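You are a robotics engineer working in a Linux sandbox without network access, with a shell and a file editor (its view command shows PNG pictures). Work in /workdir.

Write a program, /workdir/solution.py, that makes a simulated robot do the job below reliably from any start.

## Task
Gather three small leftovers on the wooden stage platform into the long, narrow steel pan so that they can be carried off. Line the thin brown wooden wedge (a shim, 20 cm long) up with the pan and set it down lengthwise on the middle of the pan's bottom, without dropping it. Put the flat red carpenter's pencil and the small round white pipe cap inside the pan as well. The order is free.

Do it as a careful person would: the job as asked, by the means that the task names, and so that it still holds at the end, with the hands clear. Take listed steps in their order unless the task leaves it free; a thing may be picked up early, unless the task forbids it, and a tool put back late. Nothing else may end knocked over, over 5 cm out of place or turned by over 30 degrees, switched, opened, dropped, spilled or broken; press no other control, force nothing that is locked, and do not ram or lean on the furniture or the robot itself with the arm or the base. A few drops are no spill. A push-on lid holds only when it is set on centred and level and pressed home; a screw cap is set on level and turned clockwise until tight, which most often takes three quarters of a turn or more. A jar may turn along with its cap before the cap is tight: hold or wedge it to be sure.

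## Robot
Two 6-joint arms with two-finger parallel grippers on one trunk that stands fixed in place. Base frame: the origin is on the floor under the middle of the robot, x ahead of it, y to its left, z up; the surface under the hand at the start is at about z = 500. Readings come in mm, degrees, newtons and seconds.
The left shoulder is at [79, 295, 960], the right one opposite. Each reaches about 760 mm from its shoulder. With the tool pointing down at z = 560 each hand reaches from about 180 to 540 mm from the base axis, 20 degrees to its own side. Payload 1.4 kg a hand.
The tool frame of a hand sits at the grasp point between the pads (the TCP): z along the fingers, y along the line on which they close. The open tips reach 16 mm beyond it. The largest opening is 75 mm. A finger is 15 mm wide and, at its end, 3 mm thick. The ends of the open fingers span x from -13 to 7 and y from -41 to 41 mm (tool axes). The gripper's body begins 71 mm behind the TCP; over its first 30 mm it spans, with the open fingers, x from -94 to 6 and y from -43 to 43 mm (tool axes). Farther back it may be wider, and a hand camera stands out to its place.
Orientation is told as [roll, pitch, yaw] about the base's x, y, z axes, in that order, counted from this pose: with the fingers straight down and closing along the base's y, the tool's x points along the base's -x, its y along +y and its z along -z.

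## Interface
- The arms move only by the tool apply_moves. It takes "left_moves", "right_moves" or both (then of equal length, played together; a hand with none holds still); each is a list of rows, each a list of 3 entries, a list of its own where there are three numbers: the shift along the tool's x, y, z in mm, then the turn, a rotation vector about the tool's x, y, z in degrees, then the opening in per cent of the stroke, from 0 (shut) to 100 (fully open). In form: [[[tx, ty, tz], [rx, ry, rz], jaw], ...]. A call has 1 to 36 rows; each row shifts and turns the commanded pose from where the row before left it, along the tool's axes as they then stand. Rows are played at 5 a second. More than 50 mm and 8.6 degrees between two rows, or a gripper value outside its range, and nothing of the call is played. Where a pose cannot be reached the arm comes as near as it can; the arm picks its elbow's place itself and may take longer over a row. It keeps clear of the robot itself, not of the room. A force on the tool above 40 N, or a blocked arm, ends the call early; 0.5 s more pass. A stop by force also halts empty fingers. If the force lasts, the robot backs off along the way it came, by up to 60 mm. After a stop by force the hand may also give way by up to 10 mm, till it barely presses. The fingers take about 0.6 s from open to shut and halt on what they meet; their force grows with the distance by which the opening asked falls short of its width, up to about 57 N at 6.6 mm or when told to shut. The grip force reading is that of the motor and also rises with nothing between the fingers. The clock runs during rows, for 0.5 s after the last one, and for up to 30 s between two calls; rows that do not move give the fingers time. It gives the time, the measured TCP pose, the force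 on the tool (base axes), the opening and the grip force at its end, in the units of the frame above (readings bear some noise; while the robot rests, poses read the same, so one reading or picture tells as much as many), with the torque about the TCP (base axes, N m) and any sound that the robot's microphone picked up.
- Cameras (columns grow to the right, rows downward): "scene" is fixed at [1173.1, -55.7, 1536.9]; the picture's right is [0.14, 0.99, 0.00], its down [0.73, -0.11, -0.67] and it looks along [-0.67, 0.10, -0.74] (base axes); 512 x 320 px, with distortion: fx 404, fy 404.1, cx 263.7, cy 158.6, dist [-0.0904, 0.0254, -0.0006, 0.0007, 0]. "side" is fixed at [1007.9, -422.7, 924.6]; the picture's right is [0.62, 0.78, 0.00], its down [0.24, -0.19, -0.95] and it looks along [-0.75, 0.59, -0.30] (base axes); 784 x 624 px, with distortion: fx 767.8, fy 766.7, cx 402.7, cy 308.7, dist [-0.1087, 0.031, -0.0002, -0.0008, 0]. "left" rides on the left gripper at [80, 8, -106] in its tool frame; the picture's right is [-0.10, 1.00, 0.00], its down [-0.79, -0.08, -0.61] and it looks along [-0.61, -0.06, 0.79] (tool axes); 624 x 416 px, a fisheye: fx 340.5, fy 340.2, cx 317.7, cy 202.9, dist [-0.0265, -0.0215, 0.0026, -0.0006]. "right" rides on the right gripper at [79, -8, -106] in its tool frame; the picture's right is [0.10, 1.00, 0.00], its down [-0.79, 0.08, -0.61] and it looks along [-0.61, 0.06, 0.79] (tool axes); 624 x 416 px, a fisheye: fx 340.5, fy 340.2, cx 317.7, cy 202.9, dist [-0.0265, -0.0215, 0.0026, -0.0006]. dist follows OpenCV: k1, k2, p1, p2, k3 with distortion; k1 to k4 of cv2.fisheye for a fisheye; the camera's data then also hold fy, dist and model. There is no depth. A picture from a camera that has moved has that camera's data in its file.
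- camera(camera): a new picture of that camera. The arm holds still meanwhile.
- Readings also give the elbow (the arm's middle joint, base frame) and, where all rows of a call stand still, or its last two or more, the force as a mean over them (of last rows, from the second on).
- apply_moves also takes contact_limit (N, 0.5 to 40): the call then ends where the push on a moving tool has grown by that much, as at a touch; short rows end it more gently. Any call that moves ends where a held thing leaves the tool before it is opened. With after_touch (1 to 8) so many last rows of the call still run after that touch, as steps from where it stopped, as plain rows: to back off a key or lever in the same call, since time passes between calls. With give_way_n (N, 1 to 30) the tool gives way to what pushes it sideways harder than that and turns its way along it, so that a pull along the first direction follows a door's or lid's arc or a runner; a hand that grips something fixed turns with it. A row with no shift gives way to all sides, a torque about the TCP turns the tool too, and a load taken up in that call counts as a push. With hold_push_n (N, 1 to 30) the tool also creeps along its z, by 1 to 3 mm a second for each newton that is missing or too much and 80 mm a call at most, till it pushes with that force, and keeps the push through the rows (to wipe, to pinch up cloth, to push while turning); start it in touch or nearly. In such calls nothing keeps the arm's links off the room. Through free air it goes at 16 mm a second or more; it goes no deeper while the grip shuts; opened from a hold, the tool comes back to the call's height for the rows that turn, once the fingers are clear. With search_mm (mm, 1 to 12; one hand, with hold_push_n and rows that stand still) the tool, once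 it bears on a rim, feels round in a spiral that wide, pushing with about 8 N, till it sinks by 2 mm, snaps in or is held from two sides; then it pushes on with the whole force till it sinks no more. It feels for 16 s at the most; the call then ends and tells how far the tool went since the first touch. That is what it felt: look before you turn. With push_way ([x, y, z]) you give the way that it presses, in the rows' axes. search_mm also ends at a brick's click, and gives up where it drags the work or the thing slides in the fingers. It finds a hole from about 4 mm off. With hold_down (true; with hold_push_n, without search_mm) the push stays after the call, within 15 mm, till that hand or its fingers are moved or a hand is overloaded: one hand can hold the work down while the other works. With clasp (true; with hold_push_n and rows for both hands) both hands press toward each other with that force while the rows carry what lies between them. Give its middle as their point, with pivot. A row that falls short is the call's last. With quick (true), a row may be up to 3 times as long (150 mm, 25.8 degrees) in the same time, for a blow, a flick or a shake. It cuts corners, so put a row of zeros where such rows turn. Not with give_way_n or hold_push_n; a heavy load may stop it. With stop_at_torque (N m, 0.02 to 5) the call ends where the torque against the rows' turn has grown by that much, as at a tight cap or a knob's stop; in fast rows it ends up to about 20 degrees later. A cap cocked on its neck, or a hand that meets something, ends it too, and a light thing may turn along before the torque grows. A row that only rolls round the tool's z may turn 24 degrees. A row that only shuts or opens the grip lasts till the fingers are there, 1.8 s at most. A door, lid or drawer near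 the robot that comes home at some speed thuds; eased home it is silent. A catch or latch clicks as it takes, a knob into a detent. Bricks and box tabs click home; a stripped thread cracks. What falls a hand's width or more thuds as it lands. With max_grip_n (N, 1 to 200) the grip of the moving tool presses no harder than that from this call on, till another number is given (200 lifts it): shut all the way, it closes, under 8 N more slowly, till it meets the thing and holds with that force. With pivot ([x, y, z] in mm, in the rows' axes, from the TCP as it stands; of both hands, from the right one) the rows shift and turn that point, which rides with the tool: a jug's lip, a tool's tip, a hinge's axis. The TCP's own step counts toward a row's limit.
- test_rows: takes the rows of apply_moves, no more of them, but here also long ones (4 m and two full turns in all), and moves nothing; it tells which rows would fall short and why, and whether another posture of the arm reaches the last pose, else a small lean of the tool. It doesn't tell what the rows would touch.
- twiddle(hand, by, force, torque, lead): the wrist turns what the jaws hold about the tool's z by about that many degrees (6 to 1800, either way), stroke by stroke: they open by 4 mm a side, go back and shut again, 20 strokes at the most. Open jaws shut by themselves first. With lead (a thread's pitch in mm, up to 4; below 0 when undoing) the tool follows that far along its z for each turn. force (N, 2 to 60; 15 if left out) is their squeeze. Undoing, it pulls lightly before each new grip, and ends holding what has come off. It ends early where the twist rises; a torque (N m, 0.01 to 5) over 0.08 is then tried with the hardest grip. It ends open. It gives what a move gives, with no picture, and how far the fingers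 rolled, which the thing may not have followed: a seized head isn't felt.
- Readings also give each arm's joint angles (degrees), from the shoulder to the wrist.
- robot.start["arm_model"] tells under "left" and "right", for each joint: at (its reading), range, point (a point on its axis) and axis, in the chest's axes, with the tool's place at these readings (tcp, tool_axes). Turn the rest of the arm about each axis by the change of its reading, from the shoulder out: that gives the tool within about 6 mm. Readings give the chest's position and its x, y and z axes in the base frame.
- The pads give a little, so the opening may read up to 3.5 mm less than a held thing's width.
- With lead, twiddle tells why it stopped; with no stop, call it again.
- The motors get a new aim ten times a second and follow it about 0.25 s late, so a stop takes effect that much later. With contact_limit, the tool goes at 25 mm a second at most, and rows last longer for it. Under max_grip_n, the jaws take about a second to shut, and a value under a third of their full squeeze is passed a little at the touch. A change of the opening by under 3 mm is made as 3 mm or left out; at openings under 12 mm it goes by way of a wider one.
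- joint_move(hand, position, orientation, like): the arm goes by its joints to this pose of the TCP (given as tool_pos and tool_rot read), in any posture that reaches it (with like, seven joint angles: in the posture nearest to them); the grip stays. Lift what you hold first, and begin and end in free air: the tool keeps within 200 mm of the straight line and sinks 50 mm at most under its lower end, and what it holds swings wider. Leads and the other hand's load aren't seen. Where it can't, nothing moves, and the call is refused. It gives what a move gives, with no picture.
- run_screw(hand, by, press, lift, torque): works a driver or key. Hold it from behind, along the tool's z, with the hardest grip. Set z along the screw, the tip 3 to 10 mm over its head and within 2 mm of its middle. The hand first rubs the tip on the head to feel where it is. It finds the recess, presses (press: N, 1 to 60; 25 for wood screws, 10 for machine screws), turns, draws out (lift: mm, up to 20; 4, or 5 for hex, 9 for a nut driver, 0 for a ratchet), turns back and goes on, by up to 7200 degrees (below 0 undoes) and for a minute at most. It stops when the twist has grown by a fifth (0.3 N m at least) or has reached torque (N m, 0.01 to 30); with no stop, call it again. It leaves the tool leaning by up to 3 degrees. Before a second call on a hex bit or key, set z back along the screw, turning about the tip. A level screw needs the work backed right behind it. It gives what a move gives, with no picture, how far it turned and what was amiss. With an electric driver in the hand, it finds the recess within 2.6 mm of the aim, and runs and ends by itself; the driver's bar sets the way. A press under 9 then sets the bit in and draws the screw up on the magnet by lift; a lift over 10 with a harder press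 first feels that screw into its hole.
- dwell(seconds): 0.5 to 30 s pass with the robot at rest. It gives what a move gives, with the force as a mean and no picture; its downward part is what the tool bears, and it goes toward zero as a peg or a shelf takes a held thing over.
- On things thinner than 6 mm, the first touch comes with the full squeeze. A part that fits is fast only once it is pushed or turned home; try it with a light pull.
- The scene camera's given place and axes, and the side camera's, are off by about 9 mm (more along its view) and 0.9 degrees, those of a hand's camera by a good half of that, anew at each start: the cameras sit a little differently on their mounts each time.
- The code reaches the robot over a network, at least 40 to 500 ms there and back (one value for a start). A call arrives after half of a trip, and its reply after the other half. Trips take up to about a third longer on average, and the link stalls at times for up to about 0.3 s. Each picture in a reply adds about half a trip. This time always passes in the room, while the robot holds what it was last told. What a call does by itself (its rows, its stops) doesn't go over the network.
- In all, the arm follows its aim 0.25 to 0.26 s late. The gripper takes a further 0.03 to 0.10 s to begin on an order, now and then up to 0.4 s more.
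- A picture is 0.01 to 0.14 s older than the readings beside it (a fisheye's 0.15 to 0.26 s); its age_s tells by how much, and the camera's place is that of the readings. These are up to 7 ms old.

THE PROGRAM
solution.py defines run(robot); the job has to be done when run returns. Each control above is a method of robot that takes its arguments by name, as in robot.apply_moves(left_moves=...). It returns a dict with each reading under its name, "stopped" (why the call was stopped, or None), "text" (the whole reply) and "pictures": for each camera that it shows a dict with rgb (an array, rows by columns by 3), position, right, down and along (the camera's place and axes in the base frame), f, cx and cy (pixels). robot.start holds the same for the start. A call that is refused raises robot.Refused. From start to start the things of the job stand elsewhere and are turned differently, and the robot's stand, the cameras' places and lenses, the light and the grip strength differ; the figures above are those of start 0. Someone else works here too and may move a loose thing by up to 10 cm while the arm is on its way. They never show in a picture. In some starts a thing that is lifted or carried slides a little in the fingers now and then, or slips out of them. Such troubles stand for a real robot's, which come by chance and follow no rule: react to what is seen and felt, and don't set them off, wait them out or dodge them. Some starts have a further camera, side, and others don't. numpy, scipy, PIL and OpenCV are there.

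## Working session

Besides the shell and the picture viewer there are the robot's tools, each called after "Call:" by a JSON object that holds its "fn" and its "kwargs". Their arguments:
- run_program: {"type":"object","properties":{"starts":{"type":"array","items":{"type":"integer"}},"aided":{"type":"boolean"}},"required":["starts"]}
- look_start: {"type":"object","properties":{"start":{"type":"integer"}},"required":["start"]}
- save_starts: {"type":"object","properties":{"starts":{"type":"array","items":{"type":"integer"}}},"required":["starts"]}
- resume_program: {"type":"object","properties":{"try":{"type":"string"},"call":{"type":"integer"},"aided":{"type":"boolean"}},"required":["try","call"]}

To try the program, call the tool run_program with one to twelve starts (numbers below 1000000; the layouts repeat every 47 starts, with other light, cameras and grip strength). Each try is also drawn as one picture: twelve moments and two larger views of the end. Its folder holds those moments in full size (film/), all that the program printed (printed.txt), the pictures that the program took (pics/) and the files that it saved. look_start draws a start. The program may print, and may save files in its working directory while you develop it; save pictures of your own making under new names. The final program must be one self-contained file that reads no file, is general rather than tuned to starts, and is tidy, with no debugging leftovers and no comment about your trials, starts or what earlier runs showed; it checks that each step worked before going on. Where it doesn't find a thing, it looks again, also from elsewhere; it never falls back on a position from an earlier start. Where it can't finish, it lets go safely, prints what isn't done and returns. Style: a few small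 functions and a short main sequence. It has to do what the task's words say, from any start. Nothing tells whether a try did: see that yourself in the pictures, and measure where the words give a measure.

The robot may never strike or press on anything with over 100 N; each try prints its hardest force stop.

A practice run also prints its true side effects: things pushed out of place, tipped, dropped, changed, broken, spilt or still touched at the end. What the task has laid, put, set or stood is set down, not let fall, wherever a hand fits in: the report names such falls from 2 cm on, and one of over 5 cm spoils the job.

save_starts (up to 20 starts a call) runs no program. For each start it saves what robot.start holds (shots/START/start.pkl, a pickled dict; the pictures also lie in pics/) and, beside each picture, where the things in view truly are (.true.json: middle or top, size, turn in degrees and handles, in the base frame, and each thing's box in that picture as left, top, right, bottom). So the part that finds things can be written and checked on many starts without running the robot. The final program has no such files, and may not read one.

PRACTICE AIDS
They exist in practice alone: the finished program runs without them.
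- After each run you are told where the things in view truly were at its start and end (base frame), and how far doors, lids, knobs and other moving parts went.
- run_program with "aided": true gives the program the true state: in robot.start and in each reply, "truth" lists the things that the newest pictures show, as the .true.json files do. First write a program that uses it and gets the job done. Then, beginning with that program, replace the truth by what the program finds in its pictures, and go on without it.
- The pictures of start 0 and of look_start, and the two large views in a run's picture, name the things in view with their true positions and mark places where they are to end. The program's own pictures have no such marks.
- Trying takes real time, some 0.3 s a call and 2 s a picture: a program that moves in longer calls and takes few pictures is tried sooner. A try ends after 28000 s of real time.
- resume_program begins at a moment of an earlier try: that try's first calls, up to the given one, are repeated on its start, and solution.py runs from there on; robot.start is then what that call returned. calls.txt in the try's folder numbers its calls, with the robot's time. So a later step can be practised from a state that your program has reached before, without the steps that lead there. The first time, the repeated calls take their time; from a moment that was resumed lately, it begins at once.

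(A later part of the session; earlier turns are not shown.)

```bash
cd /workdir; ls -la . dev; cat dev/p1.py
```

```text
.:
total 44
drwxr-xr-x  7 agent agent 4096 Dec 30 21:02 .
drwxr-xr-x 22 root  root  4096 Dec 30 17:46 ..
drwxr-xr-x  2 agent agent 4096 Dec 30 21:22 dev
-rw-r--r--  1 agent agent  525 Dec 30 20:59 mont.py
drwxr-xr-x  2 agent agent 4096 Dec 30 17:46 pics
drwxr-xr-x  3 agent agent 4096 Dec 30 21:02 runs
drwxr-xr-x 54 agent agent 4096 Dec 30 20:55 shots
-rw-r--r--  1 agent agent 2822 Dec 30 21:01 solution.py
drwxr-xr-x  3 agent agent 4096 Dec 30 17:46 start0
-rw-r--r--  1 agent agent  836 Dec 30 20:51 tab.py

dev:
total 4456
drwxr-xr-x 2 agent agent    4096 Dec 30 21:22 .
drwxr-xr-x 7 agent agent    4096 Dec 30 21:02 ..
-rw-r--r-- 1 agent agent     636 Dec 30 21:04 a1.py
-rw-r--r-- 1 agent agent    3159 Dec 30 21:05 a2.py
-rw-r--r-- 1 agent agent    1693 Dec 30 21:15 a3.py
-rw-r--r-- 1 agent agent    1014 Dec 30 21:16 a4.py
-rw-r--r-- 1 agent agent    1888 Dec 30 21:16 a5.py
-rw-r--r-- 1 agent agent    1320 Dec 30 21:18 b1.py
-rw-r--r-- 1 agent agent    1472 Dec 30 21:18 b2.py
-rw-r--r-- 1 agent agent     726 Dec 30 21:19 c1.py
-rw-r--r-- 1 agent agent     628 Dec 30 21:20 c2.py
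-rw-r--r-- 1 agent agent    1474 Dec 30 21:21 c3.py
-rw-r--r-- 1 agent agent    1468 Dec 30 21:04 cam0.py
-rw-r--r-- 1 agent agent   10125 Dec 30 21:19 core.py
-rw-r--r-- 1 agent agent     497 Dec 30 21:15 crop.py
-rw-r--r-- 1 agent agent     491 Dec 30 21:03 m.py
-rw-r--r-- 1 agent agent   11670 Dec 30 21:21 p1.py
-rw-r--r-- 1 agent agent 4471386 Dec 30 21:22 reg.pkl
-rw-r--r-- 1 agent agent    1384 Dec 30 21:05 tp.py
"""Gathers the shim, the pencil and the pipe cap into the steel pan.

Places are given in the platform's frame: the origin is the top of its near right corner, the axes are the base's.
The plank seams in each picture tell where the hand truly is, and things are found by their outlines.
"""
import cv2
import numpy as np
from numpy.linalg import inv, norm
from scipy import ndimage
from scipy.spatial.transform import Rotation

PLATFORM_Z, PLANK, SEAM = 500.0, 143.75, 3.0
PAN_FLOOR, PAN_RIM = 4.0, 78.0
X, Y, Z = np.eye(3)
BRIGHT, WARM, RED, BLUE = np.array([[.33, .33, .33], [1, 0, -1], [1, -1, 0], [0, 0, 1]])
FINGER_BACK = np.array([[5, .3, 15.7], [7, 2.1, 11.5], [7, 3.7, 0], [7, 6.5, -13], [7, 16, -34], [6.5, 22, -52]])
FINGER_FRONT = np.array([[5, .3, 15.7], [-8, 0, 15], [-14, 0, 5], [-26, .7, -8], [-40, 1.5, -24]])


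# Geometry

def frame(place=(0, 0, 0), turn=(0, 0, 0)):
    """A pose from a place and a rotation vector in degrees."""
    pose = np.eye(4)
    pose[:3, :3] = Rotation.from_rotvec(turn, degrees=True).as_matrix()
    pose[:3, 3] = place
    return pose


def lying(x, y, z, yaw):
    return frame((x, y, z), yaw * Z)


def yaw_of(pose):
    return np.degrees(np.arctan2(pose[1, 0], pose[0, 0]))


def carry(pose, points):
    return np.asarray(points, float) @ pose[:3, :3].T + pose[:3, 3]


def unit(v):
    return v / (norm(v, axis=-1, keepdims=True) + 1e-12)


def oblong(length, width, z):
    return np.array([[-1, -1, 1], [1, -1, 1], [1, 1, 1], [-1, 1, 1]]) * [length / 2, width / 2, z]


def circle(radius, z):
    angle = np.radians(np.arange(0, 360, 15))
    return np.c_[radius * np.cos(angle), radius * np.sin(angle), np.full(len(angle), z)]


def sides(ring):
    return list(zip(ring, np.roll(ring, -1, 0)))


# Outlines: each sample is a point, the step along the edge, a point on its inner side, and the tint that is
# stronger there (weights of log red, green and blue).

def stroke(a, b, inside, tint, step):
    a, b = np.asarray(a, float), np.asarray(b, float)
    n = max(1, round(norm(b - a) / step))
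    points = a + np.outer((np.arange(n) + .5) / n, b - a)
    return np.stack(np.broadcast_arrays(points, (b - a) / n, np.asarray(inside, float), tint), 1)


def moved(pose, outline):
    out = outline.copy()
    out[:, [0, 2]] = carry(pose, outline[:, [0, 2]])
    out[:, 1] = outline[:, 1] @ pose[:3, :3].T
    return out


def silhouette(corners, eye, tint):
    shadow = (corners[:, :2] - eye[:2]) / np.maximum(eye[2] - corners[:, 2:], 1)
    ring = corners[cv2.convexHull(np.float32(shadow), returnPoints=False)[:, 0]]
    return np.concatenate([stroke(a, b, corners.mean(0), tint, 6) for a, b in sides(ring)])


def platform_outline():
    parts = [stroke((0, 0, 0), 900 * Y, X, WARM, 12), stroke((0, 0, 0), 700 * X, Y, WARM, 12)]
    for far_edge in PLANK * np.arange(1, 5):
        for x, wood in ((far_edge - SEAM, -1), (far_edge, 1)):
            parts.append(stroke((x, 0, 0), (x, 900, 0), (x + wood, 0, 0), BRIGHT, 12))
    return np.concatenate(parts)


def finger_outline(opening):
    one = np.concatenate([stroke(a, b, (3, 2, -12), -BRIGHT, 3)
                          for line in (FINGER_BACK, FINGER_FRONT) for a, b in zip(line, line[1:])])
    one = moved(frame(Y * opening / 2), one)
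    return np.r_[one, moved(np.diag([1., -1, 1, 1]), one)]


class Thing:
    """A convex thing, as level rings of corners; it is searched for by the ring in the middle."""

    def __init__(self, name, rings, tint, floor, yaws):
        self.name, self.rings, self.tint, self.floor, self.yaws = name, rings, tint, floor, yaws
        self.corners = np.concatenate(rings)
        self.length, self.width, self.height = np.ptp(self.corners, axis=0)

    def outline(self, eye):
        if self is PAN:
            return np.concatenate([stroke(a, b, foot, -BRIGHT, 8)
                                   for (a, b), foot in zip(sides(self.rings[1]), self.rings[0])])
        return silhouette(np.concatenate(self.rings[-2:]), eye, self.tint)


PAN = Thing("pan", [oblong(274, 69, 0), oblong(308, 103, PAN_RIM)], -WARM, .08, range(-45, 46, 2))
SHIM = Thing("shim", [oblong(200, 34, 0), oblong(200, 34, 5)], WARM - .3 * BRIGHT, .04, range(0, 180, 2))
PENCIL = Thing("pencil", [oblong(148, 14, 0), oblong(148, 14, 7.5)], RED, .15, range(0, 180, 3))
CAP = Thing("cap", [circle(26, 0), circle(26, 29), circle(17, 36)], BLUE, .05, [0])


# Pictures

class View:
    """A picture with its lens and its camera's pose."""

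    def __init__(self, picture):
        self.pose = frame(picture["position"])
        self.pose[:3, :3] = Rotation.from_matrix(np.array([picture[k] for k in ("right", "down", "along")]).T).as_matrix()
        self.focal = np.array([picture["f"], picture.get("fy", picture["f"])])
        self.centre = np.array([picture["cx"], picture["cy"]])
        self.dist = np.r_[picture.get("dist", []), np.zeros(5)]
        self.fisheye = picture.get("model") == "fisheye"
        self.log = np.log(picture["rgb"].astype(np.float32) + 12)

    def pixels(self, local, field=1.0):
        x, y, z = np.moveaxis(local, -1, 0)
        k, angle = self.dist, np.arctan2(np.hypot(x, y), z)
        if self.fisheye:
            gain = angle * np.polyval([k[3], k[2], k[1], k[0], 1], angle ** 2) / (np.hypot(x, y) + 1e-9)
            u, v = x * gain, y * gain
        else:
            x, y = x / np.maximum(z, 1), y / np.maximum(z, 1)
            r2 = x * x + y * y
            gain = np.polyval([k[4], k[1], k[0], 1], r2)
            u = x * gain + 2 * k[2] * x * y + k[3] * (r2 + 2 * x * x)
            v = y * gain + 2 * k[3] * x * y + k[2] * (r2 + 2 * y * y)
        return np.where(angle[..., None] < field, np.stack([u, v], -1) * self.focal + self.centre, -99)

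    def colours(self, local):
        """Log colours at points of the camera's frame; NaN where the picture doesn't show them."""
        uv = np.float32(self.pixels(local)).reshape(len(local), -1, 2)
        return cv2.remap(self.log, uv, None, cv2.INTER_LINEAR, borderValue=[np.nan] * 3).reshape(local.shape)

    def hide(self, ring):
        border = np.concatenate([np.linspace(a, b, 8) for a, b in sides(ring)])
        mask = cv2.fillPoly(np.zeros(self.log.shape[:2], np.uint8), [np.int32(self.pixels(border, np.pi))], 1)
        self.log[cv2.dilate(mask, np.ones((5, 5))) > 0] = np.nan

    def hide_hand(self, mount, opening):
        root = [[7, 25, -60], [7, 25, -85], [-70, 0, -85], [-70, 1.5, -60]]
        finger = np.r_[FINGER_BACK, root, FINGER_FRONT[::-1]] + Y * opening / 2
        body = np.array([[7, -50, -60], [7, 50, -60], [7, 62, -110], [7, -62, -110]])
        for part in (finger, finger * [1, -1, 1], body):
            self.hide(carry(inv(mount), part))


def edge_profiles(view, outline, reach):
    """How much like an edge (0 to 1) the picture is at each pixel offset across each sample."""
    point, along, inside, tint = np.moveaxis(outline, 1, 0)
    normal = unit(np.cross(point, along))
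    normal *= -np.sign(np.sum(normal * inside, 1, keepdims=True))
    pixel = normal * norm(point, axis=1, keepdims=True) / view.focal[0]
    offsets = np.arange(-reach, reach + .1, .5)
    grid = (point[:, None, None] + pixel[:, None, None] * offsets[:, None, None]
            + along[:, None, None] * np.array([[-.33], [0], [.33]]))
    value = np.einsum("nsac,nc->ns", view.colours(grid), tint) / 3
    fall = np.nan_to_num(-8 * ndimage.gaussian_filter1d(value, 1.6, axis=1, order=1, truncate=2.5)).clip(0)
    return normal, offsets, fall / (fall + .15), np.isfinite(value[:, len(offsets) // 2])


def fit(view, model, prior, cov, reaches):
    """Lays model(state), an outline in the camera's frame, on the picture's edges.

    Returns the state, its covariance, and per sample 1 if it lies on an edge, 0 if not, NaN if it isn't shown.
    """
    state, stiffness = prior.copy(), inv(cov)
    for reach in reaches:
        normal, offsets, strength, shown = edge_profiles(view, model(state), reach + 2)
        jac = np.stack([np.sum(normal * unit(model(state + nudge)[:, 0]), 1) * view.focal[0] * 100
                        for nudge in np.eye(len(state)) / 100], 1)
        step, rows = np.zeros(len(state)), np.arange(len(jac))
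        for window in np.geomspace(reach, max(reach / 5, .7), 7):
            near = np.exp(-.5 * ((offsets - (jac @ step)[:, None]) / (window + 1.5)) ** 2)
            best = np.argmax(strength * near, 1).clip(1, len(offsets) - 2)
            before, peak, after = (strength[rows, best + k] for k in (-1, 0, 1))
            target = offsets[best] + np.clip((before - after) / np.minimum(before - 2 * peak + after, -1e-6), -1, 1) / 4
            for _ in range(2):
                weight = (peak / (1 + ((target - jac @ step) / window) ** 2)) ** 2 / (2 * window)
                hessian = stiffness + jac.T @ (jac * weight[:, None])
                step = np.linalg.solve(hessian, jac.T @ (weight * target) + stiffness @ (prior - state))
        state = state + step
    return state, inv(hessian), np.where(shown, (peak > .2) & (abs(target - jac @ step) < 1.5), np.nan)


def overhead(views, low, high, z, tint, floor, cell):
    """On a level grid: the direction in which the tint falls (mean over the views), and whether any view shows it."""
    axes = [np.arange(a, b, cell / 2) for a, b in zip(low, high)]
    grid = np.stack(np.meshgrid(*axes, [z], indexing="ij"), -1)[:, :, 0]
    total = seen = 0
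    for view in views:
        value = cv2.GaussianBlur(np.float32(view.colours(carry(inv(view.pose), grid)) @ tint), (5, 5), 1.2)
        fall = -2 * np.stack(np.gradient(value[::2, ::2]), -1)
        seen = seen + np.isfinite(fall.sum(-1, keepdims=True))
        total = total + np.nan_to_num(fall / (norm(fall, axis=-1, keepdims=True) + floor))
    return np.float32(np.dstack([total / np.maximum(seen, 1), seen > 0]))


def match(field, lines, yaw, cell):
    """For each grid place, how well the lines (anticlockwise round the inside) lie on the field's edges, up to 1."""
    outline = moved(frame(turn=yaw * Z), np.concatenate([stroke(a, b, Z, BRIGHT, cell) for a, b in lines]))
    half = int(abs(outline[:, 0, :2]).max() / cell) + 2
    kernel = np.zeros((2 * half + 1, 2 * half + 1, 3), np.float32)
    where = tuple((np.round(outline[:, 0, :2] / cell).astype(int) + half).T)
    np.add.at(kernel, where, (unit(np.cross(outline[:, 1], Z)) + Z) / len(outline))
    x, y, shown = (cv2.filter2D(field[..., k], -1, kernel[..., k], borderType=cv2.BORDER_CONSTANT) for k in range(3))
    return (x + y) / np.maximum(shown, .6)


def find_corner(view):
    """The platform's near right corner in the base frame."""
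    low, cell = np.array([100, -500]), 6
    field = cv2.GaussianBlur(overhead([view], low, (900, 500), PLATFORM_Z, WARM, .1, cell), (0, 0), 1)
    score = np.max([match(field, [(400 * Y, 0 * Y), (0 * X, 350 * X)], yaw, cell) for yaw in (-3, -1.5, 0, 1.5, 3)], 0)
    return np.r_[low + cell * np.array(np.unravel_index(score.argmax(), score.shape)), PLATFORM_Z]


def search(thing, views, low, high, z=0.0, cell=2.0):
    """The pose at which the thing's outline is seen best with its middle between low and high, and its score."""
    margin = np.ceil(thing.length / 2 / cell + 4)
    origin = np.array(low) - margin * cell
    field = overhead(views, origin, np.array(high) + margin * cell, z + thing.rings[1][0, 2], thing.tint, thing.floor, cell)
    inner = slice(int(margin), -int(margin))
    scores = np.array([match(field, sides(thing.rings[1]), yaw, cell)[inner, inner] for yaw in thing.yaws])
    k, i, j = np.unravel_index(scores.argmax(), scores.shape)
    return lying(low[0] + i * cell, low[1] + j * cell, z, thing.yaws[k]), scores.max(), scores
```

```bash
cd /workdir; cat dev/c3.py; cat dev/a2.py; cat tab.py; cat solution.py; python tab.py
```

```text
import sys,time,pickle; sys.path[:0]=['dev','.']
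from p1 import *
from tab import truth
from a2 import pose,fk
np.set_printoptions(precision=1,suppress=True,linewidth=200)
NAMES={'pan':'mud pan','shim':'cedar shim','pencil':'carpenter pencil','cap':'pipe cap'}
PO=platform_outline()
def register(s):
    d=pickle.load(open(f'shots/{s}/start.pkl','rb')); views={}; o=''
    v=View(d['pictures']['scene']); c=find_corner(v); P0=frame(-c)@v.pose
    z,C,hit=fit(v,lambda z:moved(inv(frame(z[:3])@P0@frame(turn=z[3:])),PO),np.zeros(6),np.diag([15,15,10,1,1,1])**2.,(10,4)); v.pose=frame(z[:3])@P0@frame(turn=z[3:]); views['scene']=v; o+=f'scene {np.nanmean(hit):.2f}'
    for h in('left','right'):
        v=View(d['pictures'][h]); M0=inv(pose(d,h))@v.pose; E=finger_edges=finger_outline(75.); m=d['arm_model'][h]
        zm,_,hit=fit(v,lambda z:moved(inv(frame(z)@M0),E),np.zeros(3),np.eye(3)*16,(30,12,4)); M=frame(zm)@M0; v.hide_hand(M,75.); o+=f' | {h} fing {np.nanmean(hit):.2f}'
        cam=lambda z:frame(-c-z[6:])@fk(m,m['at']+np.insert(z[:6],2,0))@M
        z,C,hit=fit(v,lambda z:moved(inv(cam(z)),PO),np.zeros(9),np.diag([2]*6+[20,20,3])**2.,(40,20,8,4)); v.pose=cam(z); views[h]=v; o+=f' tab {np.nanmean(hit):.2f} {z[:6]}'
    return views,o
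if __name__=='__main__':
  A={}
  for s in range(52):
    A[s],o=register(s); print(s,o)
  pickle.dump({s:{k:(v.pose,np.packbits(np.isnan(v.log[...,0]))) for k,v in V.items()} for s,V in A.items()},open('dev/reg.pkl','wb'))
import sys; sys.path[:0]=['dev','.']
from cam0 import *; from tab import truth
from scipy.optimize import least_squares
from scipy import ndimage as ni
np.set_printoptions(precision=2,suppress=True,linewidth=200)
R0=np.diag([-1.,1,-1])
def fk(m,q):
    T=np.eye(4)
    for a,p,d in zip(m['axis'],m['point'],np.array(q)-m['at']):
        a=np.array(a,float)
        if not a.any(): continue
        R=Rot.from_rotvec(a/np.linalg.norm(a)*np.radians(d)).as_matrix(); S=np.eye(4); S[:3,:3]=R; S[:3,3]=p-R@p; T=T@S
    E=np.eye(4); E[:3,:3]=np.array(m['tool_axes']).T; E[:3,3]=m['tcp']; T=T@E; T[2,3]+=960; return T
def pose(r,h):
    T=np.eye(4); T[:3,3]=r[h+'_tool_pos']; T[:3,:3]=Rot.from_euler('xyz',r[h+'_tool_rot'],degrees=True).as_matrix()@R0; return T
def seams(c):
    xs=np.arange(200,1200,1.); ys=np.arange(-400,700,2.)
    X,Y=np.meshgrid(xs,ys,indexing='ij'); P=np.stack([X,Y,np.full_like(X,500)],-1); uv=c.project(P).astype(np.float32)
    o=cv2.remap(c.rgb.astype(np.float32),uv[...,0],uv[...,1],cv2.INTER_LINEAR); o=cv2.blur(o,(3,1))[:,::4]; P=P[:,::4]
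    I=ni.gaussian_filter1d(o[...,1],1,axis=0); wood=((o[...,0]-o[...,2])>0.08*o[...,0])&(o[...,0]>70)
    d=np.linalg.norm(P-c.p,axis=-1); w=np.clip(np.round(2.5+2.5*d*d/(c.p[2]-500)/c.f[0]),4,25).astype(int)
    i,j=np.indices(I.shape); a=np.clip(i-w,0,len(xs)-1); b=np.clip(i+w,0,len(xs)-1)
    r=np.minimum(I[a,j],I[b,j])/(I+1)
    ok=(r>1.12)&wood[a,j]&wood[b,j]&(I<=ni.minimum_filter1d(I,9,axis=0))&(w<25)
    i,j=np.nonzero(ok[1:-1]); i+=1
    off=0.5*(I[i-1,j]-I[i+1,j])/(I[i-1,j]-2*I[i,j]+I[i+1,j]+1e-6)
    Q=P[i,j]+np.c_[off,0*off,0*off]; v=(Q-c.p)@c.R; return v/np.linalg.norm(v,axis=1)[:,None],Q
def fit(c,x0,pitch,free=False):
    p0,Rr=c.p.copy(),c.R.copy(); z=np.zeros(6)
    for sc in(12,5,2,1):
        v,Q=seams(c); k=np.round((Q[:,0]-x0)/pitch); 
        def res(z):
            R=Rot.from_rotvec(z[3:],degrees=True).as_matrix()@Rr; p=p0+z[:3]; w=v@R.T
            dx=x0+k*pitch-p[0]; dz=500-p[2]; e=(w[:,0]*dz-w[:,2]*dx)/np.hypot(dx,dz)*c.f[0]
            return e
        def f(z):
            e=res(z); return np.r_[np.sign(e)*np.sqrt(np.log1p((e/sc)**2)),z[:3]/30,z[3:]/6]
        z=least_squares(f,z).x; c.p=p0+z[:3]; c.R=Rot.from_rotvec(z[3:],degrees=True).as_matrix()@Rr
    e=res(z); inl=abs(e)<1.5
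    return z,inl.sum(),len(e),np.sqrt(np.mean(e[inl]**2)),np.unique(k[inl],return_counts=True),Q,inl
if __name__=='__main__':
  st,LOG=pickle.load(open('runs/004_start0/log.pkl','rb')); m=st['arm_model']['right']; last=st; ims=[]
  for tag,h,r,cmd in LOG:
    if 'right_tool_pos' in r: last=r
    if tag=='cam right':
        c=Cam(r['pictures']['right']); Tr=pose(last,'right'); Tf=fk(m,last['right_joint angles'])
        z,n,N,rms,ks,Q,inl=fit(c,300,143)
        print(Tr[:3,3],last['right_tool_rot'],'fk',(Tf-Tr)[:3,3],'| d',z,n,N,round(rms,2),dict(zip(ks[0].astype(int).tolist(),ks[1].tolist())))
        o=c.rgb.copy()
        for u,ii in zip(c.project(Q),inl): cv2.circle(o,tuple(np.int32(u)),1,(0,255,0) if ii else (0,0,255),-1)
        ims.append(o)
  cv2.imwrite('/tmp/m.png',np.vstack([np.hstack([ims[i] for i in g]) for g in((0,5,6),(7,14,16))])[...,::-1])
import json,glob,pickle,sys,os
import numpy as np
def truth(s):
    T={}
    for f in glob.glob(f'shots/{s}/pics/*.true.json'):
        for t in json.load(open(f))['things']:
            if 'centre' in t and ('size' in t or t['name'] not in T): T[t['name']]=t
    return T
if __name__=='__main__':
  names=set()
  for s in sorted(map(int,os.listdir('shots'))):
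    T=truth(s)
    d=pickle.load(open(f'shots/{s}/start.pkl','rb'))
    o=f"{s:2d} {'S' if 'side' in d['pictures'] else '-'} "
    for n in ['mud pan','cedar shim','carpenter pencil','pipe cap','iced drink cup']:
        t=T.get(n)
        o+= f"| {n[:3]} {t['centre'][0]:4.0f} {t['centre'][1]:4.0f} {t['centre'][2]:3.0f} y{t.get('yaw',0):4.0f} " if t else '| none '
    print(o)
    for n,t in T.items(): names.add((n,str(t.get('size'))))
  for n in sorted(names): print(n)
import pickle, time
import numpy as np
from scipy.spatial.transform import Rotation as Rot
R0=np.diag([-1.,1,-1])
LOG=[]
def pose(r,h):
    return np.array(r[h+'_tool_pos'],float), Rot.from_euler('xyz',r[h+'_tool_rot'],degrees=True).as_matrix()@R0
def rows_to(p0,A0,p1,A1,jaw,step=25,ang=6):
    rv=Rot.from_matrix(A0.T@A1).as_rotvec()
    n=max(1,int(np.ceil(max(np.linalg.norm(p1-p0)/step,np.degrees(np.linalg.norm(rv))/ang))))
    out=[];A=A0
    for i in range(n):
        out.append([list(map(float,A.T@(p1-p0)/n)),list(map(float,np.degrees(rv)/n)),jaw]); A=A@Rot.from_rotvec(rv/n).as_matrix()
    return out
def run(robot):
    st={'r':robot.start}
    cmd={h:pose(robot.start,h) for h in('left','right')}
    def log(tag,r,h):
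        LOG.append((tag,h,{k:v for k,v in r.items()},cmd[h])); st['r']=r
        p,A=pose(r,h)
        print(tag,h,'t',r['time_s'],'err',np.round(p-cmd[h][0],1),np.round(Rot.from_matrix(A@cmd[h][1].T).as_rotvec(degrees=True),1),'F',r[h+'_force'],'open',r[h+'_opening'],r['stopped'],list(r.get('pictures',{})),r[h+'_joint angles'])
    def go(h,p,e,jaw=100,tag='go',**k):
        A=Rot.from_euler('xyz',e,degrees=True).as_matrix()@R0; p=np.array(p,float)
        rows=rows_to(*cmd[h],p,A,jaw,**{q:k.pop(q) for q in('step',) if q in k}); cmd[h]=(p,A)
        t=time.time(); r=robot.apply_moves(**{h+'_moves':rows},**k); log(f'{tag} {p} {e} real{time.time()-t:.1f}',r,h); return r
    def cam(c,h):
        t=time.time(); r=robot.camera(camera=c); LOG.append(('cam '+c,h,dict(r),cmd[h])); print('cam',c,round(time.time()-t,1),list(r))
    r=go('right',cmd['right'][0],robot.start['right_tool_rot']); print(r['text'])
    go('right',cmd['right'][0],robot.start['right_tool_rot'])
    go('right',[380,-90,760],[0,0,0]); cam('right','right'); cam('side','right')
    go('right',[380,-90,760],[0,0,0],jaw=50); cam('right','right')
    go('right',[380,-90,760],[0,0,0],jaw=0); cam('right','right')
    print(robot.test_rows(right_moves=[[[-400,0,0],[0,0,0],0]])['text'])
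    for p,e in [([330,-90,760],[0,0,0]),([380,-90,660],[0,0,0]),([380,-90,580],[0,0,0]),([380,-90,580],[0,0,60]),([380,-90,580],[0,0,-60]),([380,-90,580],[0,0,0]),([383,-90,580],[0,0,0]),([386,-90,580],[0,0,0]),([386,-87,580],[0,0,0]),([386,-84,580],[0,0,0]),([450,-130,620],[0,-30,20]),([560,-130,620],[0,-40,20]),([430,-150,580],[0,0,0])]:
        go('right',p,e,jaw=60); cam('right','right')
    cam('side','right')
    go('right',[430,-150,545],[0,0,0],jaw=60)
    r=go('right',[430,-150,500],[0,0,0],jaw=60,step=3,contact_limit=5); print(r['text']); cam('right','right'); cam('side','right')
    r=robot.apply_moves(right_moves=[[[0,0,0],[0,0,0],60]]*3); log('zero',r,'right')
    r=robot.apply_moves(right_moves=[[[0,0,-10],[0,0,0],60]]*5); log('up50',r,'right')
    pickle.dump((robot.start,LOG),open('log.pkl','wb'))
 0 S | mud  480  180 539 y 180 | ced  495   29 504 y   6 | car  363 -109 504 y-121 | pip  511  -70 518 y-171 | ice  400  350 580 y 160 
 1 S | mud  519  112 539 y  -3 | ced  574   -6 504 y  -6 | car  430 -178 504 y-137 | pip  606 -153 518 y-139 | ice  450  300 580 y 160 
 2 S | mud  443  195 539 y-173 | ced  352   -4 504 y-101 | car  476 -167 504 y 168 | pip  593   71 518 y -78 | ice  400  350 580 y 160 
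 3 S | mud  430  130 539 y 180 | ced  469  -12 504 y  -6 | car  403 -191 504 y 132 | pip  540 -108 518 y  77 | ice  350  300 580 y 160 
 4 S | mud  459  155 539 y -10 | ced  445   28 504 y-177 | car  383 -144 504 y  75 | pip  499  -85 518 y  90 | ice  450  350 580 y 160 
 5 S | mud  378  227 539 y 178 | ced  404  110 504 y 171 | car  472 -118 504 y  38 | pip  600   42 518 y-126 | ice  350  400 580 y 160 
 6 S | mud  429  215 539 y  -2 | ced  532   78 504 y-171 | car  471  -49 504 y-128 | pip  593  -24 518 y-168 | ice  400  400 580 y 160 
 7 S | mud  530  130 539 y 180 | ced  499  -68 504 y -76 | car  585 -220 504 y 159 | pip  586   -3 518 y-178 | ice  450  300 580 y 160 
 8 S | mud  530  180 539 y 180 | ced  379   11 504 y -84 | car  577  -56 504 y-164 | pip  620 -176 518 y-136 | ice  450  350 580 y 160 
 9 S | mud  361  176 539 y -15 | ced  421   25 504 y 175 | car  337 -104 504 y -27 | pip  469  -87 518 y-149 | ice  350  350 580 y 160 
10 S | mud  419  172 539 y -16 | ced  395   23 504 y-175 | car  345  -99 504 y 122 | pip  473  -75 518 y  86 | ice  400  350 580 y 160 
11 S | mud  530  180 539 y 180 | ced  429  -10 504 y-101 | car  531  -19 504 y  88 | pip  582  -45 518 y  88 | ice  450  350 580 y 160 
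12 S | mud  453  163 539 y 170 | ced  440   40 504 y-180 | car  410  -70 504 y -67 | pip  550  -73 518 y-140 | ice  400  350 580 y 160 
13 S | mud  414  168 539 y  19 | ced  421   18 504 y-176 | car  408 -124 504 y 145 | pip  531  -99 518 y -54 | ice  400  350 580 y 160 
14 S | mud  430  230 539 y 180 | ced  333   59 504 y -48 | car  357 -110 504 y -37 | pip  475   81 518 y 123 | ice  350  400 580 y 160 
15 S | mud  349  139 539 y-178 | ced  356   22 504 y -13 | car  459 -210 504 y  42 | pip  534  -75 518 y 115 | ice  350  300 580 y 160 
16 S | mud  420  119 539 y 180 | ced  497   23 504 y   3 | car  367 -187 504 y -30 | pip  654  -14 518 y 109 | ice  400  300 580 y 160 
17 S | mud  502  146 539 y  -4 | ced  488    2 504 y -14 | car  443 -153 504 y -57 | pip  543 -136 518 y -26 | ice  450  300 580 y 160 
18 S | mud  514  254 539 y-178 | ced  441  117 504 y  22 | car  599  -71 504 y 114 | pip  503  -34 518 y-161 | ice  450  400 580 y 160 
19 S | mud  480  130 539 y 180 | ced  419   18 504 y 175 | car  400 -130 504 y  -5 | pip  636  -36 518 y-175 | ice  400  300 580 y 160 
20 S | mud  450  148 539 y-172 | ced  455   -2 504 y -24 | car  411 -166 504 y-173 | pip  547 -199 518 y -81 | ice  400  300 580 y 160 
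21 S | mud  515  235 539 y   3 | ced  441   30 504 y  13 | car  449 -115 504 y -50 | pip  629   15 518 y   6 | ice  450  400 580 y 160 
22 S | mud  476  220 539 y 179 | ced  454   40 504 y-129 | car  477 -160 504 y 167 | pip  667  -14 518 y  87 | ice  450  350 580 y 160 
23 S | mud  450  252 539 y   6 | ced  422   95 504 y -31 | car  461  -97 504 y 100 | pip  644   61 518 y  83 | ice  450  400 580 y 160 
24 S | mud  480  180 539 y 180 | ced  413   87 504 y   4 | car  388 -146 504 y  24 | pip  546 -162 518 y  48 | ice  400  350 580 y 160 
25 S | mud  530  230 539 y 180 | ced  477  104 504 y  22 | car  487  -22 504 y  16 | pip  674   66 518 y-118 | ice  450  400 580 y 160 
26 S | mud  353  202 539 y 171 | ced  347   -4 504 y 110 | car  498 -168 504 y -31 | pip  504  -29 518 y -93 | ice  350  350 580 y 160 
27 S | mud  530  180 539 y 180 | ced  445    2 504 y 111 | car  594 -159 504 y  -2 | pip  564  -81 518 y 124 | ice  450  350 580 y 160 
28 S | mud  411  167 539 y-168 | ced  440   40 504 y 180 | car  419  -60 504 y -52 | pip  570 -135 518 y  33 | ice  400  350 580 y 160 
29 S | mud  480  180 539 y 180 | ced  472   75 504 y  -3 | car  365 -130 504 y  -6 | pip  596  -45 518 y  -5 | ice  400  350 580 y 160 
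30 S | mud  401  169 539 y   8 | ced  495   15 504 y-167 | car  342 -119 504 y -66 | pip  554 -135 518 y -40 | ice  400  350 580 y 160 
31 S | mud  367  243 539 y 167 | ced  420  119 504 y-176 | car  335   -9 504 y-157 | pip  497  -25 518 y -76 | ice  350  400 580 y 160 
32 S | mud  376  141 539 y   3 | ced  326  -29 504 y -13 | car  342 -149 504 y 136 | pip  548    7 518 y 166 | ice  350  350 580 y 160 
33 S | mud  530  180 539 y 180 | ced  570    1 504 y -78 | car  418  -59 504 y 163 | pip  674   27 518 y-127 | ice  450  350 580 y 160 
34 S | mud  378  188 539 y-180 | ced  354   90 504 y  -2 | car  460  -41 504 y -84 | pip  599   55 518 y-140 | ice  350  400 580 y 160 
35 S | mud  403  157 539 y 168 | ced  466   35 504 y-173 | car  371 -103 504 y -80 | pip  477  -55 518 y  41 | ice  400  350 580 y 160 
36 S | mud  426  176 539 y  -3 | ced  375   15 504 y-158 | car  573 -134 504 y 124 | pip  551   35 518 y 156 | ice  400  350 580 y 160 
37 S | mud  483  167 539 y 175 | ced  549   23 504 y -26 | car  486 -144 504 y   2 | pip  568  -78 518 y -93 | ice  450  350 580 y 160 
38 S | mud  357  250 539 y   5 | ced  338   56 504 y  97 | car  497 -117 504 y-153 | pip  580   43 518 y 142 | ice  350  400 580 y 160 
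39 S | mud  472  224 539 y-177 | ced  426   78 504 y  16 | car  503  -83 504 y  73 | pip  625 -127 518 y 111 | ice  450  400 580 y 160 
40 S | mud  469  172 539 y  -5 | ced  396   46 504 y-178 | car  379 -126 504 y  13 | pip  517  -24 518 y  64 | ice  400  400 580 y 160 
41 S | mud  428  165 539 y 168 | ced  413  -26 504 y 126 | car  486 -167 504 y  17 | pip  555  -30 518 y-143 | ice  400  350 580 y 160 
42 S | mud  430  230 539 y 180 | ced  389  100 504 y 158 | car  333 -129 504 y 157 | pip  382  -21 518 y-127 | ice  350  400 580 y 160 
43 S | mud  402  106 539 y  -7 | ced  431 -112 504 y  -2 | car  447 -219 504 y-130 | pip  618  -55 518 y 162 | ice  400  300 580 y 160 
44 S | mud  480  230 539 y-180 | ced  428  116 504 y-169 | car  387  -57 504 y 100 | pip  598   -1 518 y  97 | ice  400  400 580 y 160 
45 S | mud  480  130 539 y 180 | ced  381   15 504 y   8 | car  398 -237 504 y-168 | pip  597 -133 518 y -86 | ice  400  300 580 y 160 
46 S | mud  351  163 539 y 173 | ced  344  -25 504 y-147 | car  370 -141 504 y   2 | pip  501  -27 518 y   1 | ice  350  350 580 y 160 
47 S | mud  480  180 539 y 180 | ced  495   29 504 y   6 | car  363 -109 504 y-121 | pip  511  -70 518 y-171 | ice  400  350 580 y 160 
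48 S | mud  519  112 539 y  -3 | ced  574   -6 504 y  -6 | car  430 -178 504 y-137 | pip  606 -153 518 y-139 | ice  450  300 580 y 160 
49 S | mud  443  195 539 y-173 | ced  352   -4 504 y-101 | car  476 -167 504 y 168 | pip  593   71 518 y -78 | ice  400  350 580 y 160 
50 S | mud  430  130 539 y 180 | ced  469  -12 504 y  -6 | car  403 -191 504 y 132 | pip  540 -108 518 y  77 | ice  350  300 580 y 160 
51 S | mud  459  155 539 y -10 | ced  445   28 504 y-177 | car  383 -144 504 y  75 | pip  499  -85 518 y  90 | ice  450  350 580 y 160 
('baseboard offcut', '[70.0, 220.0, 13.0]')
('building cable', 'None')
('carpenter pencil', '[168.0, 14.0, 8.0]')
('cedar shim', '[200.0, 34.0, 9.0]')
('drink cup lid', '[96.0, 96.0, 6.0]')
('iced drink cup', '[92.0, 90.0, 160.0]')
('joint tape roll', '[136.0, 136.0, 52.0]')
('lumber offcut', '[200.0, 89.0, 38.0]')
('mud pan', '[310.0, 105.0, 78.0]')
('nail box', '[130.0, 85.0, 70.0]')
('pipe cap', '[52.0, 52.0, 36.0]')
```

View /workdir/start0/pics/000_side.png

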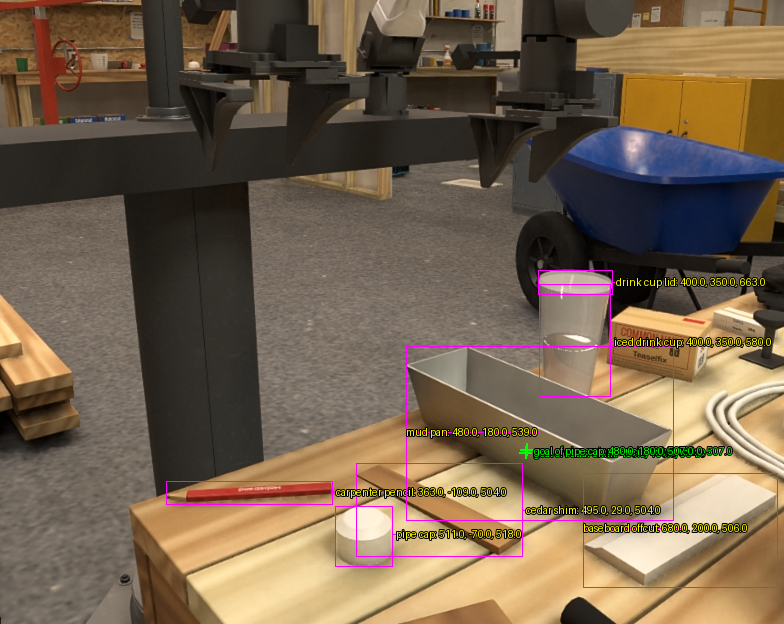

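```bash
cd /workdir; cat dev/m.py dev/crop.py mont.py; ls shots/48/pics; python dev/m.py 2 1 shots/48/pics/*scene.png shots/48/pics/*left.png shots/48/pics/*right.png shots/4/pics/*right.png; python - <<'E'
import pickle
d=pickle.load(open('shots/0/start.pkl','rb'))
print({k:v for k,v in d.items() if k not in('pictures','text')})
print({k:v for k,v in d['pictures']['left'].items() if k!='rgb'})
E
```

```text
import sys
from PIL import Image, ImageDraw
n=int(sys.argv[1]); sc=float(sys.argv[2]); ims=[]
for f in sys.argv[3:]:
    im=Image.open(f).convert('RGB'); im=im.resize((int(im.width*sc),int(im.height*sc)),Image.LANCZOS); ImageDraw.Draw(im).text((3,3),f[-28:],fill=(255,255,0)); ims.append(im)
w=max(i.width for i in ims);h=max(i.height for i in ims)
M=Image.new('RGB',(w*n,h*((len(ims)+n-1)//n)))
for i,im in enumerate(ims): M.paste(im,(w*(i%n),h*(i//n)))
M.save('/tmp/m.png'); print(M.size)
import sys
from PIL import Image
# crop.py ncols size file:x0,y0,x1,y1 ...
n=int(sys.argv[1]); W=int(sys.argv[2]); ims=[]
for a in sys.argv[3:]:
    f,b=a.split(':'); im=Image.open(f).convert('RGB').crop(tuple(map(int,b.split(',')))); s=W/max(im.size); ims.append(im.resize((int(im.width*s),int(im.height*s)),Image.BICUBIC))
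h=max(i.height for i in ims); M=Image.new('RGB',(W*n,h*((len(ims)+n-1)//n)))
for i,im in enumerate(ims): M.paste(im,(W*(i%n),h*(i//n)))
M.save('/tmp/m.png'); print(M.size)
import pickle,sys,numpy as np
from PIL import Image, ImageDraw
cam=sys.argv[1]; ss=list(map(int,sys.argv[3:])); n=int(sys.argv[2])
ims=[]
for s in ss:
    d=pickle.load(open(f'shots/{s}/start.pkl','rb'))
    im=Image.fromarray(d['pictures'][cam]['rgb']); ImageDraw.Draw(im).text((3,3),str(s),fill=(255,255,0)); ims.append(im)
w=max(i.width for i in ims);h=max(i.height for i in ims)
M=Image.new('RGB',(w*n,h*((len(ims)+n-1)//n)))
for i,im in enumerate(ims): M.paste(im,(w*(i%n),h*(i//n)))
M.save('/tmp/m.png'); print(M.size)
000_left.json
000_left.png
000_left.true.json
000_right.json
000_right.png
000_right.true.json
000_scene.json
000_scene.png
000_scene.true.json
000_side.json
000_side.png
000_side.true.json
(1248, 832)
{'stopped': None, 'time_s': 0.0, 'left_tool_pos': [419.9, 197.3, 819.4], 'left_tool_rot': [0.3, -0.3, -0.1], 'left_force': [-1.1, 0.0, 0.5], 'left_ft_torque': [-0.03, 0.02, -0.02], 'left_opening': 75.0, 'left_gripper_force': 0.0, 'left_joint angles': [14.4, 39.0, 0.0, 89.4, 51.4, 90.4, 14.4], 'left_elbow': [240.1, 252.9, 1165.1], 'right_tool_pos': [384.0, -90.8, 858.5], 'right_tool_rot': [0.6, -0.2, 0.1], 'right_force': [0.0, 0.1, 0.1], 'right_ft_torque': [-0.03, -0.03, 0.01], 'right_opening': 75.0, 'right_gripper_force': 0.1, 'right_joint angles': [29.4, 37.2, 0.0, 82.9, 59.4, 89.5, 29.3], 'right_elbow': [216.1, -211.9, 1169.6], 'chest position': [0.1, 0.1, 959.9], 'chest axes': [[1.0, -0.0004, 0.0], [0.0004, 1.0, 0.0], [0.0, 0.0, 1.0]], 'arm_model': {'left': {'at': [14.42, 39.04, 0.0, 89.37, 51.38, 90.41, 14.37], 'range': [[-148.0, 173.0], [-88.0, 118.0], [0.0, 0.0], [2.0, 175.0], [-88.0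, 88.0], [2.0, 178.0], [-118.0, 118.0]], 'point': [[60.0, 300.0, -40.9], [79.4, 295.0, 0.0], [79.4, 295.0, 0.0], [240.4, 253.6, 205.1], [462.4, 196.5, 99.9], [501.0, 186.6, 26.0], [462.9, 196.6, -9.4]], 'axis': [[0.0, 0.0, -1.0], [0.2491, 0.9685, 0.0], [0.0, 0.0, 0.0], [0.2491, 0.9685, 0.0], [0.2491, 0.9685, 0.0], [0.9685, -0.2491, 0.0038], [-0.0055, -0.006, 1.0]], 'slides': [False, False, False, False, False, False, False], 'tcp': [419.6, 197.5, -140.6], 'tool_axes': [[-1.0, 0.001, -0.0055], [0.001, 1.0, 0.0061], [0.0055, 0.006, -1.0]]}, 'right': {'at': [29.43, 37.22, 0.0, 82.95, 59.4, 89.54, 29.28], 'range': [[-148.0, 173.0], [-88.0, 118.0], [0.0, 0.0], [2.0, 175.0], [-88.0, 88.0], [2.0, 178.0], [-118.0, 118.0]], 'point': [[60.0, -300.0, -40.9], [77.4, -290.2, 0.0], [77.4, -290.2, 0.0], [216.5, -211.7, 210.2], [427.2, -92.8, 139.0], [462.1, -73.1, 65.3], [427.8, -92.2, 29.7]], 'axis': [[0.0, 0.0, 1.0], [-0.4913, 0.871, 0.0], [0.0, 0.0, 0.0], [-0.4913, 0.871, 0.0], [-0.4913, 0.871, 0.0], [-0.8709, -0.4913, -0.0077], [0.0027, 0.0108, -0.9999]], 'slides': [False, False, False, False, False, False, False], 'tcp': [384.2, -90.9, -101.4], 'tool_axes': [[-1.0, -0.0026, -0.0028], [-0.0026, 0.9999, 0.0108], [0.0027, 0.0108, -0.9999]]}}}
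{'position': array([339.5, 204.6, 925.7]), 'right': array([0.0988, 0.9951, 0.006 ]), 'down': array([ 0.783 , -0.0815,  0.6166]), 'along': array([ 0.6141, -0.0562, -0.7872]), 'f': 340.5, 'cx': 317.7, 'cy': 202.9, 'fy': 340.2, 'dist': array([-0.0265, -0.0215,  0.0026, -0.0006]), 'model': 'fisheye', 'age_s': 0.176}
```

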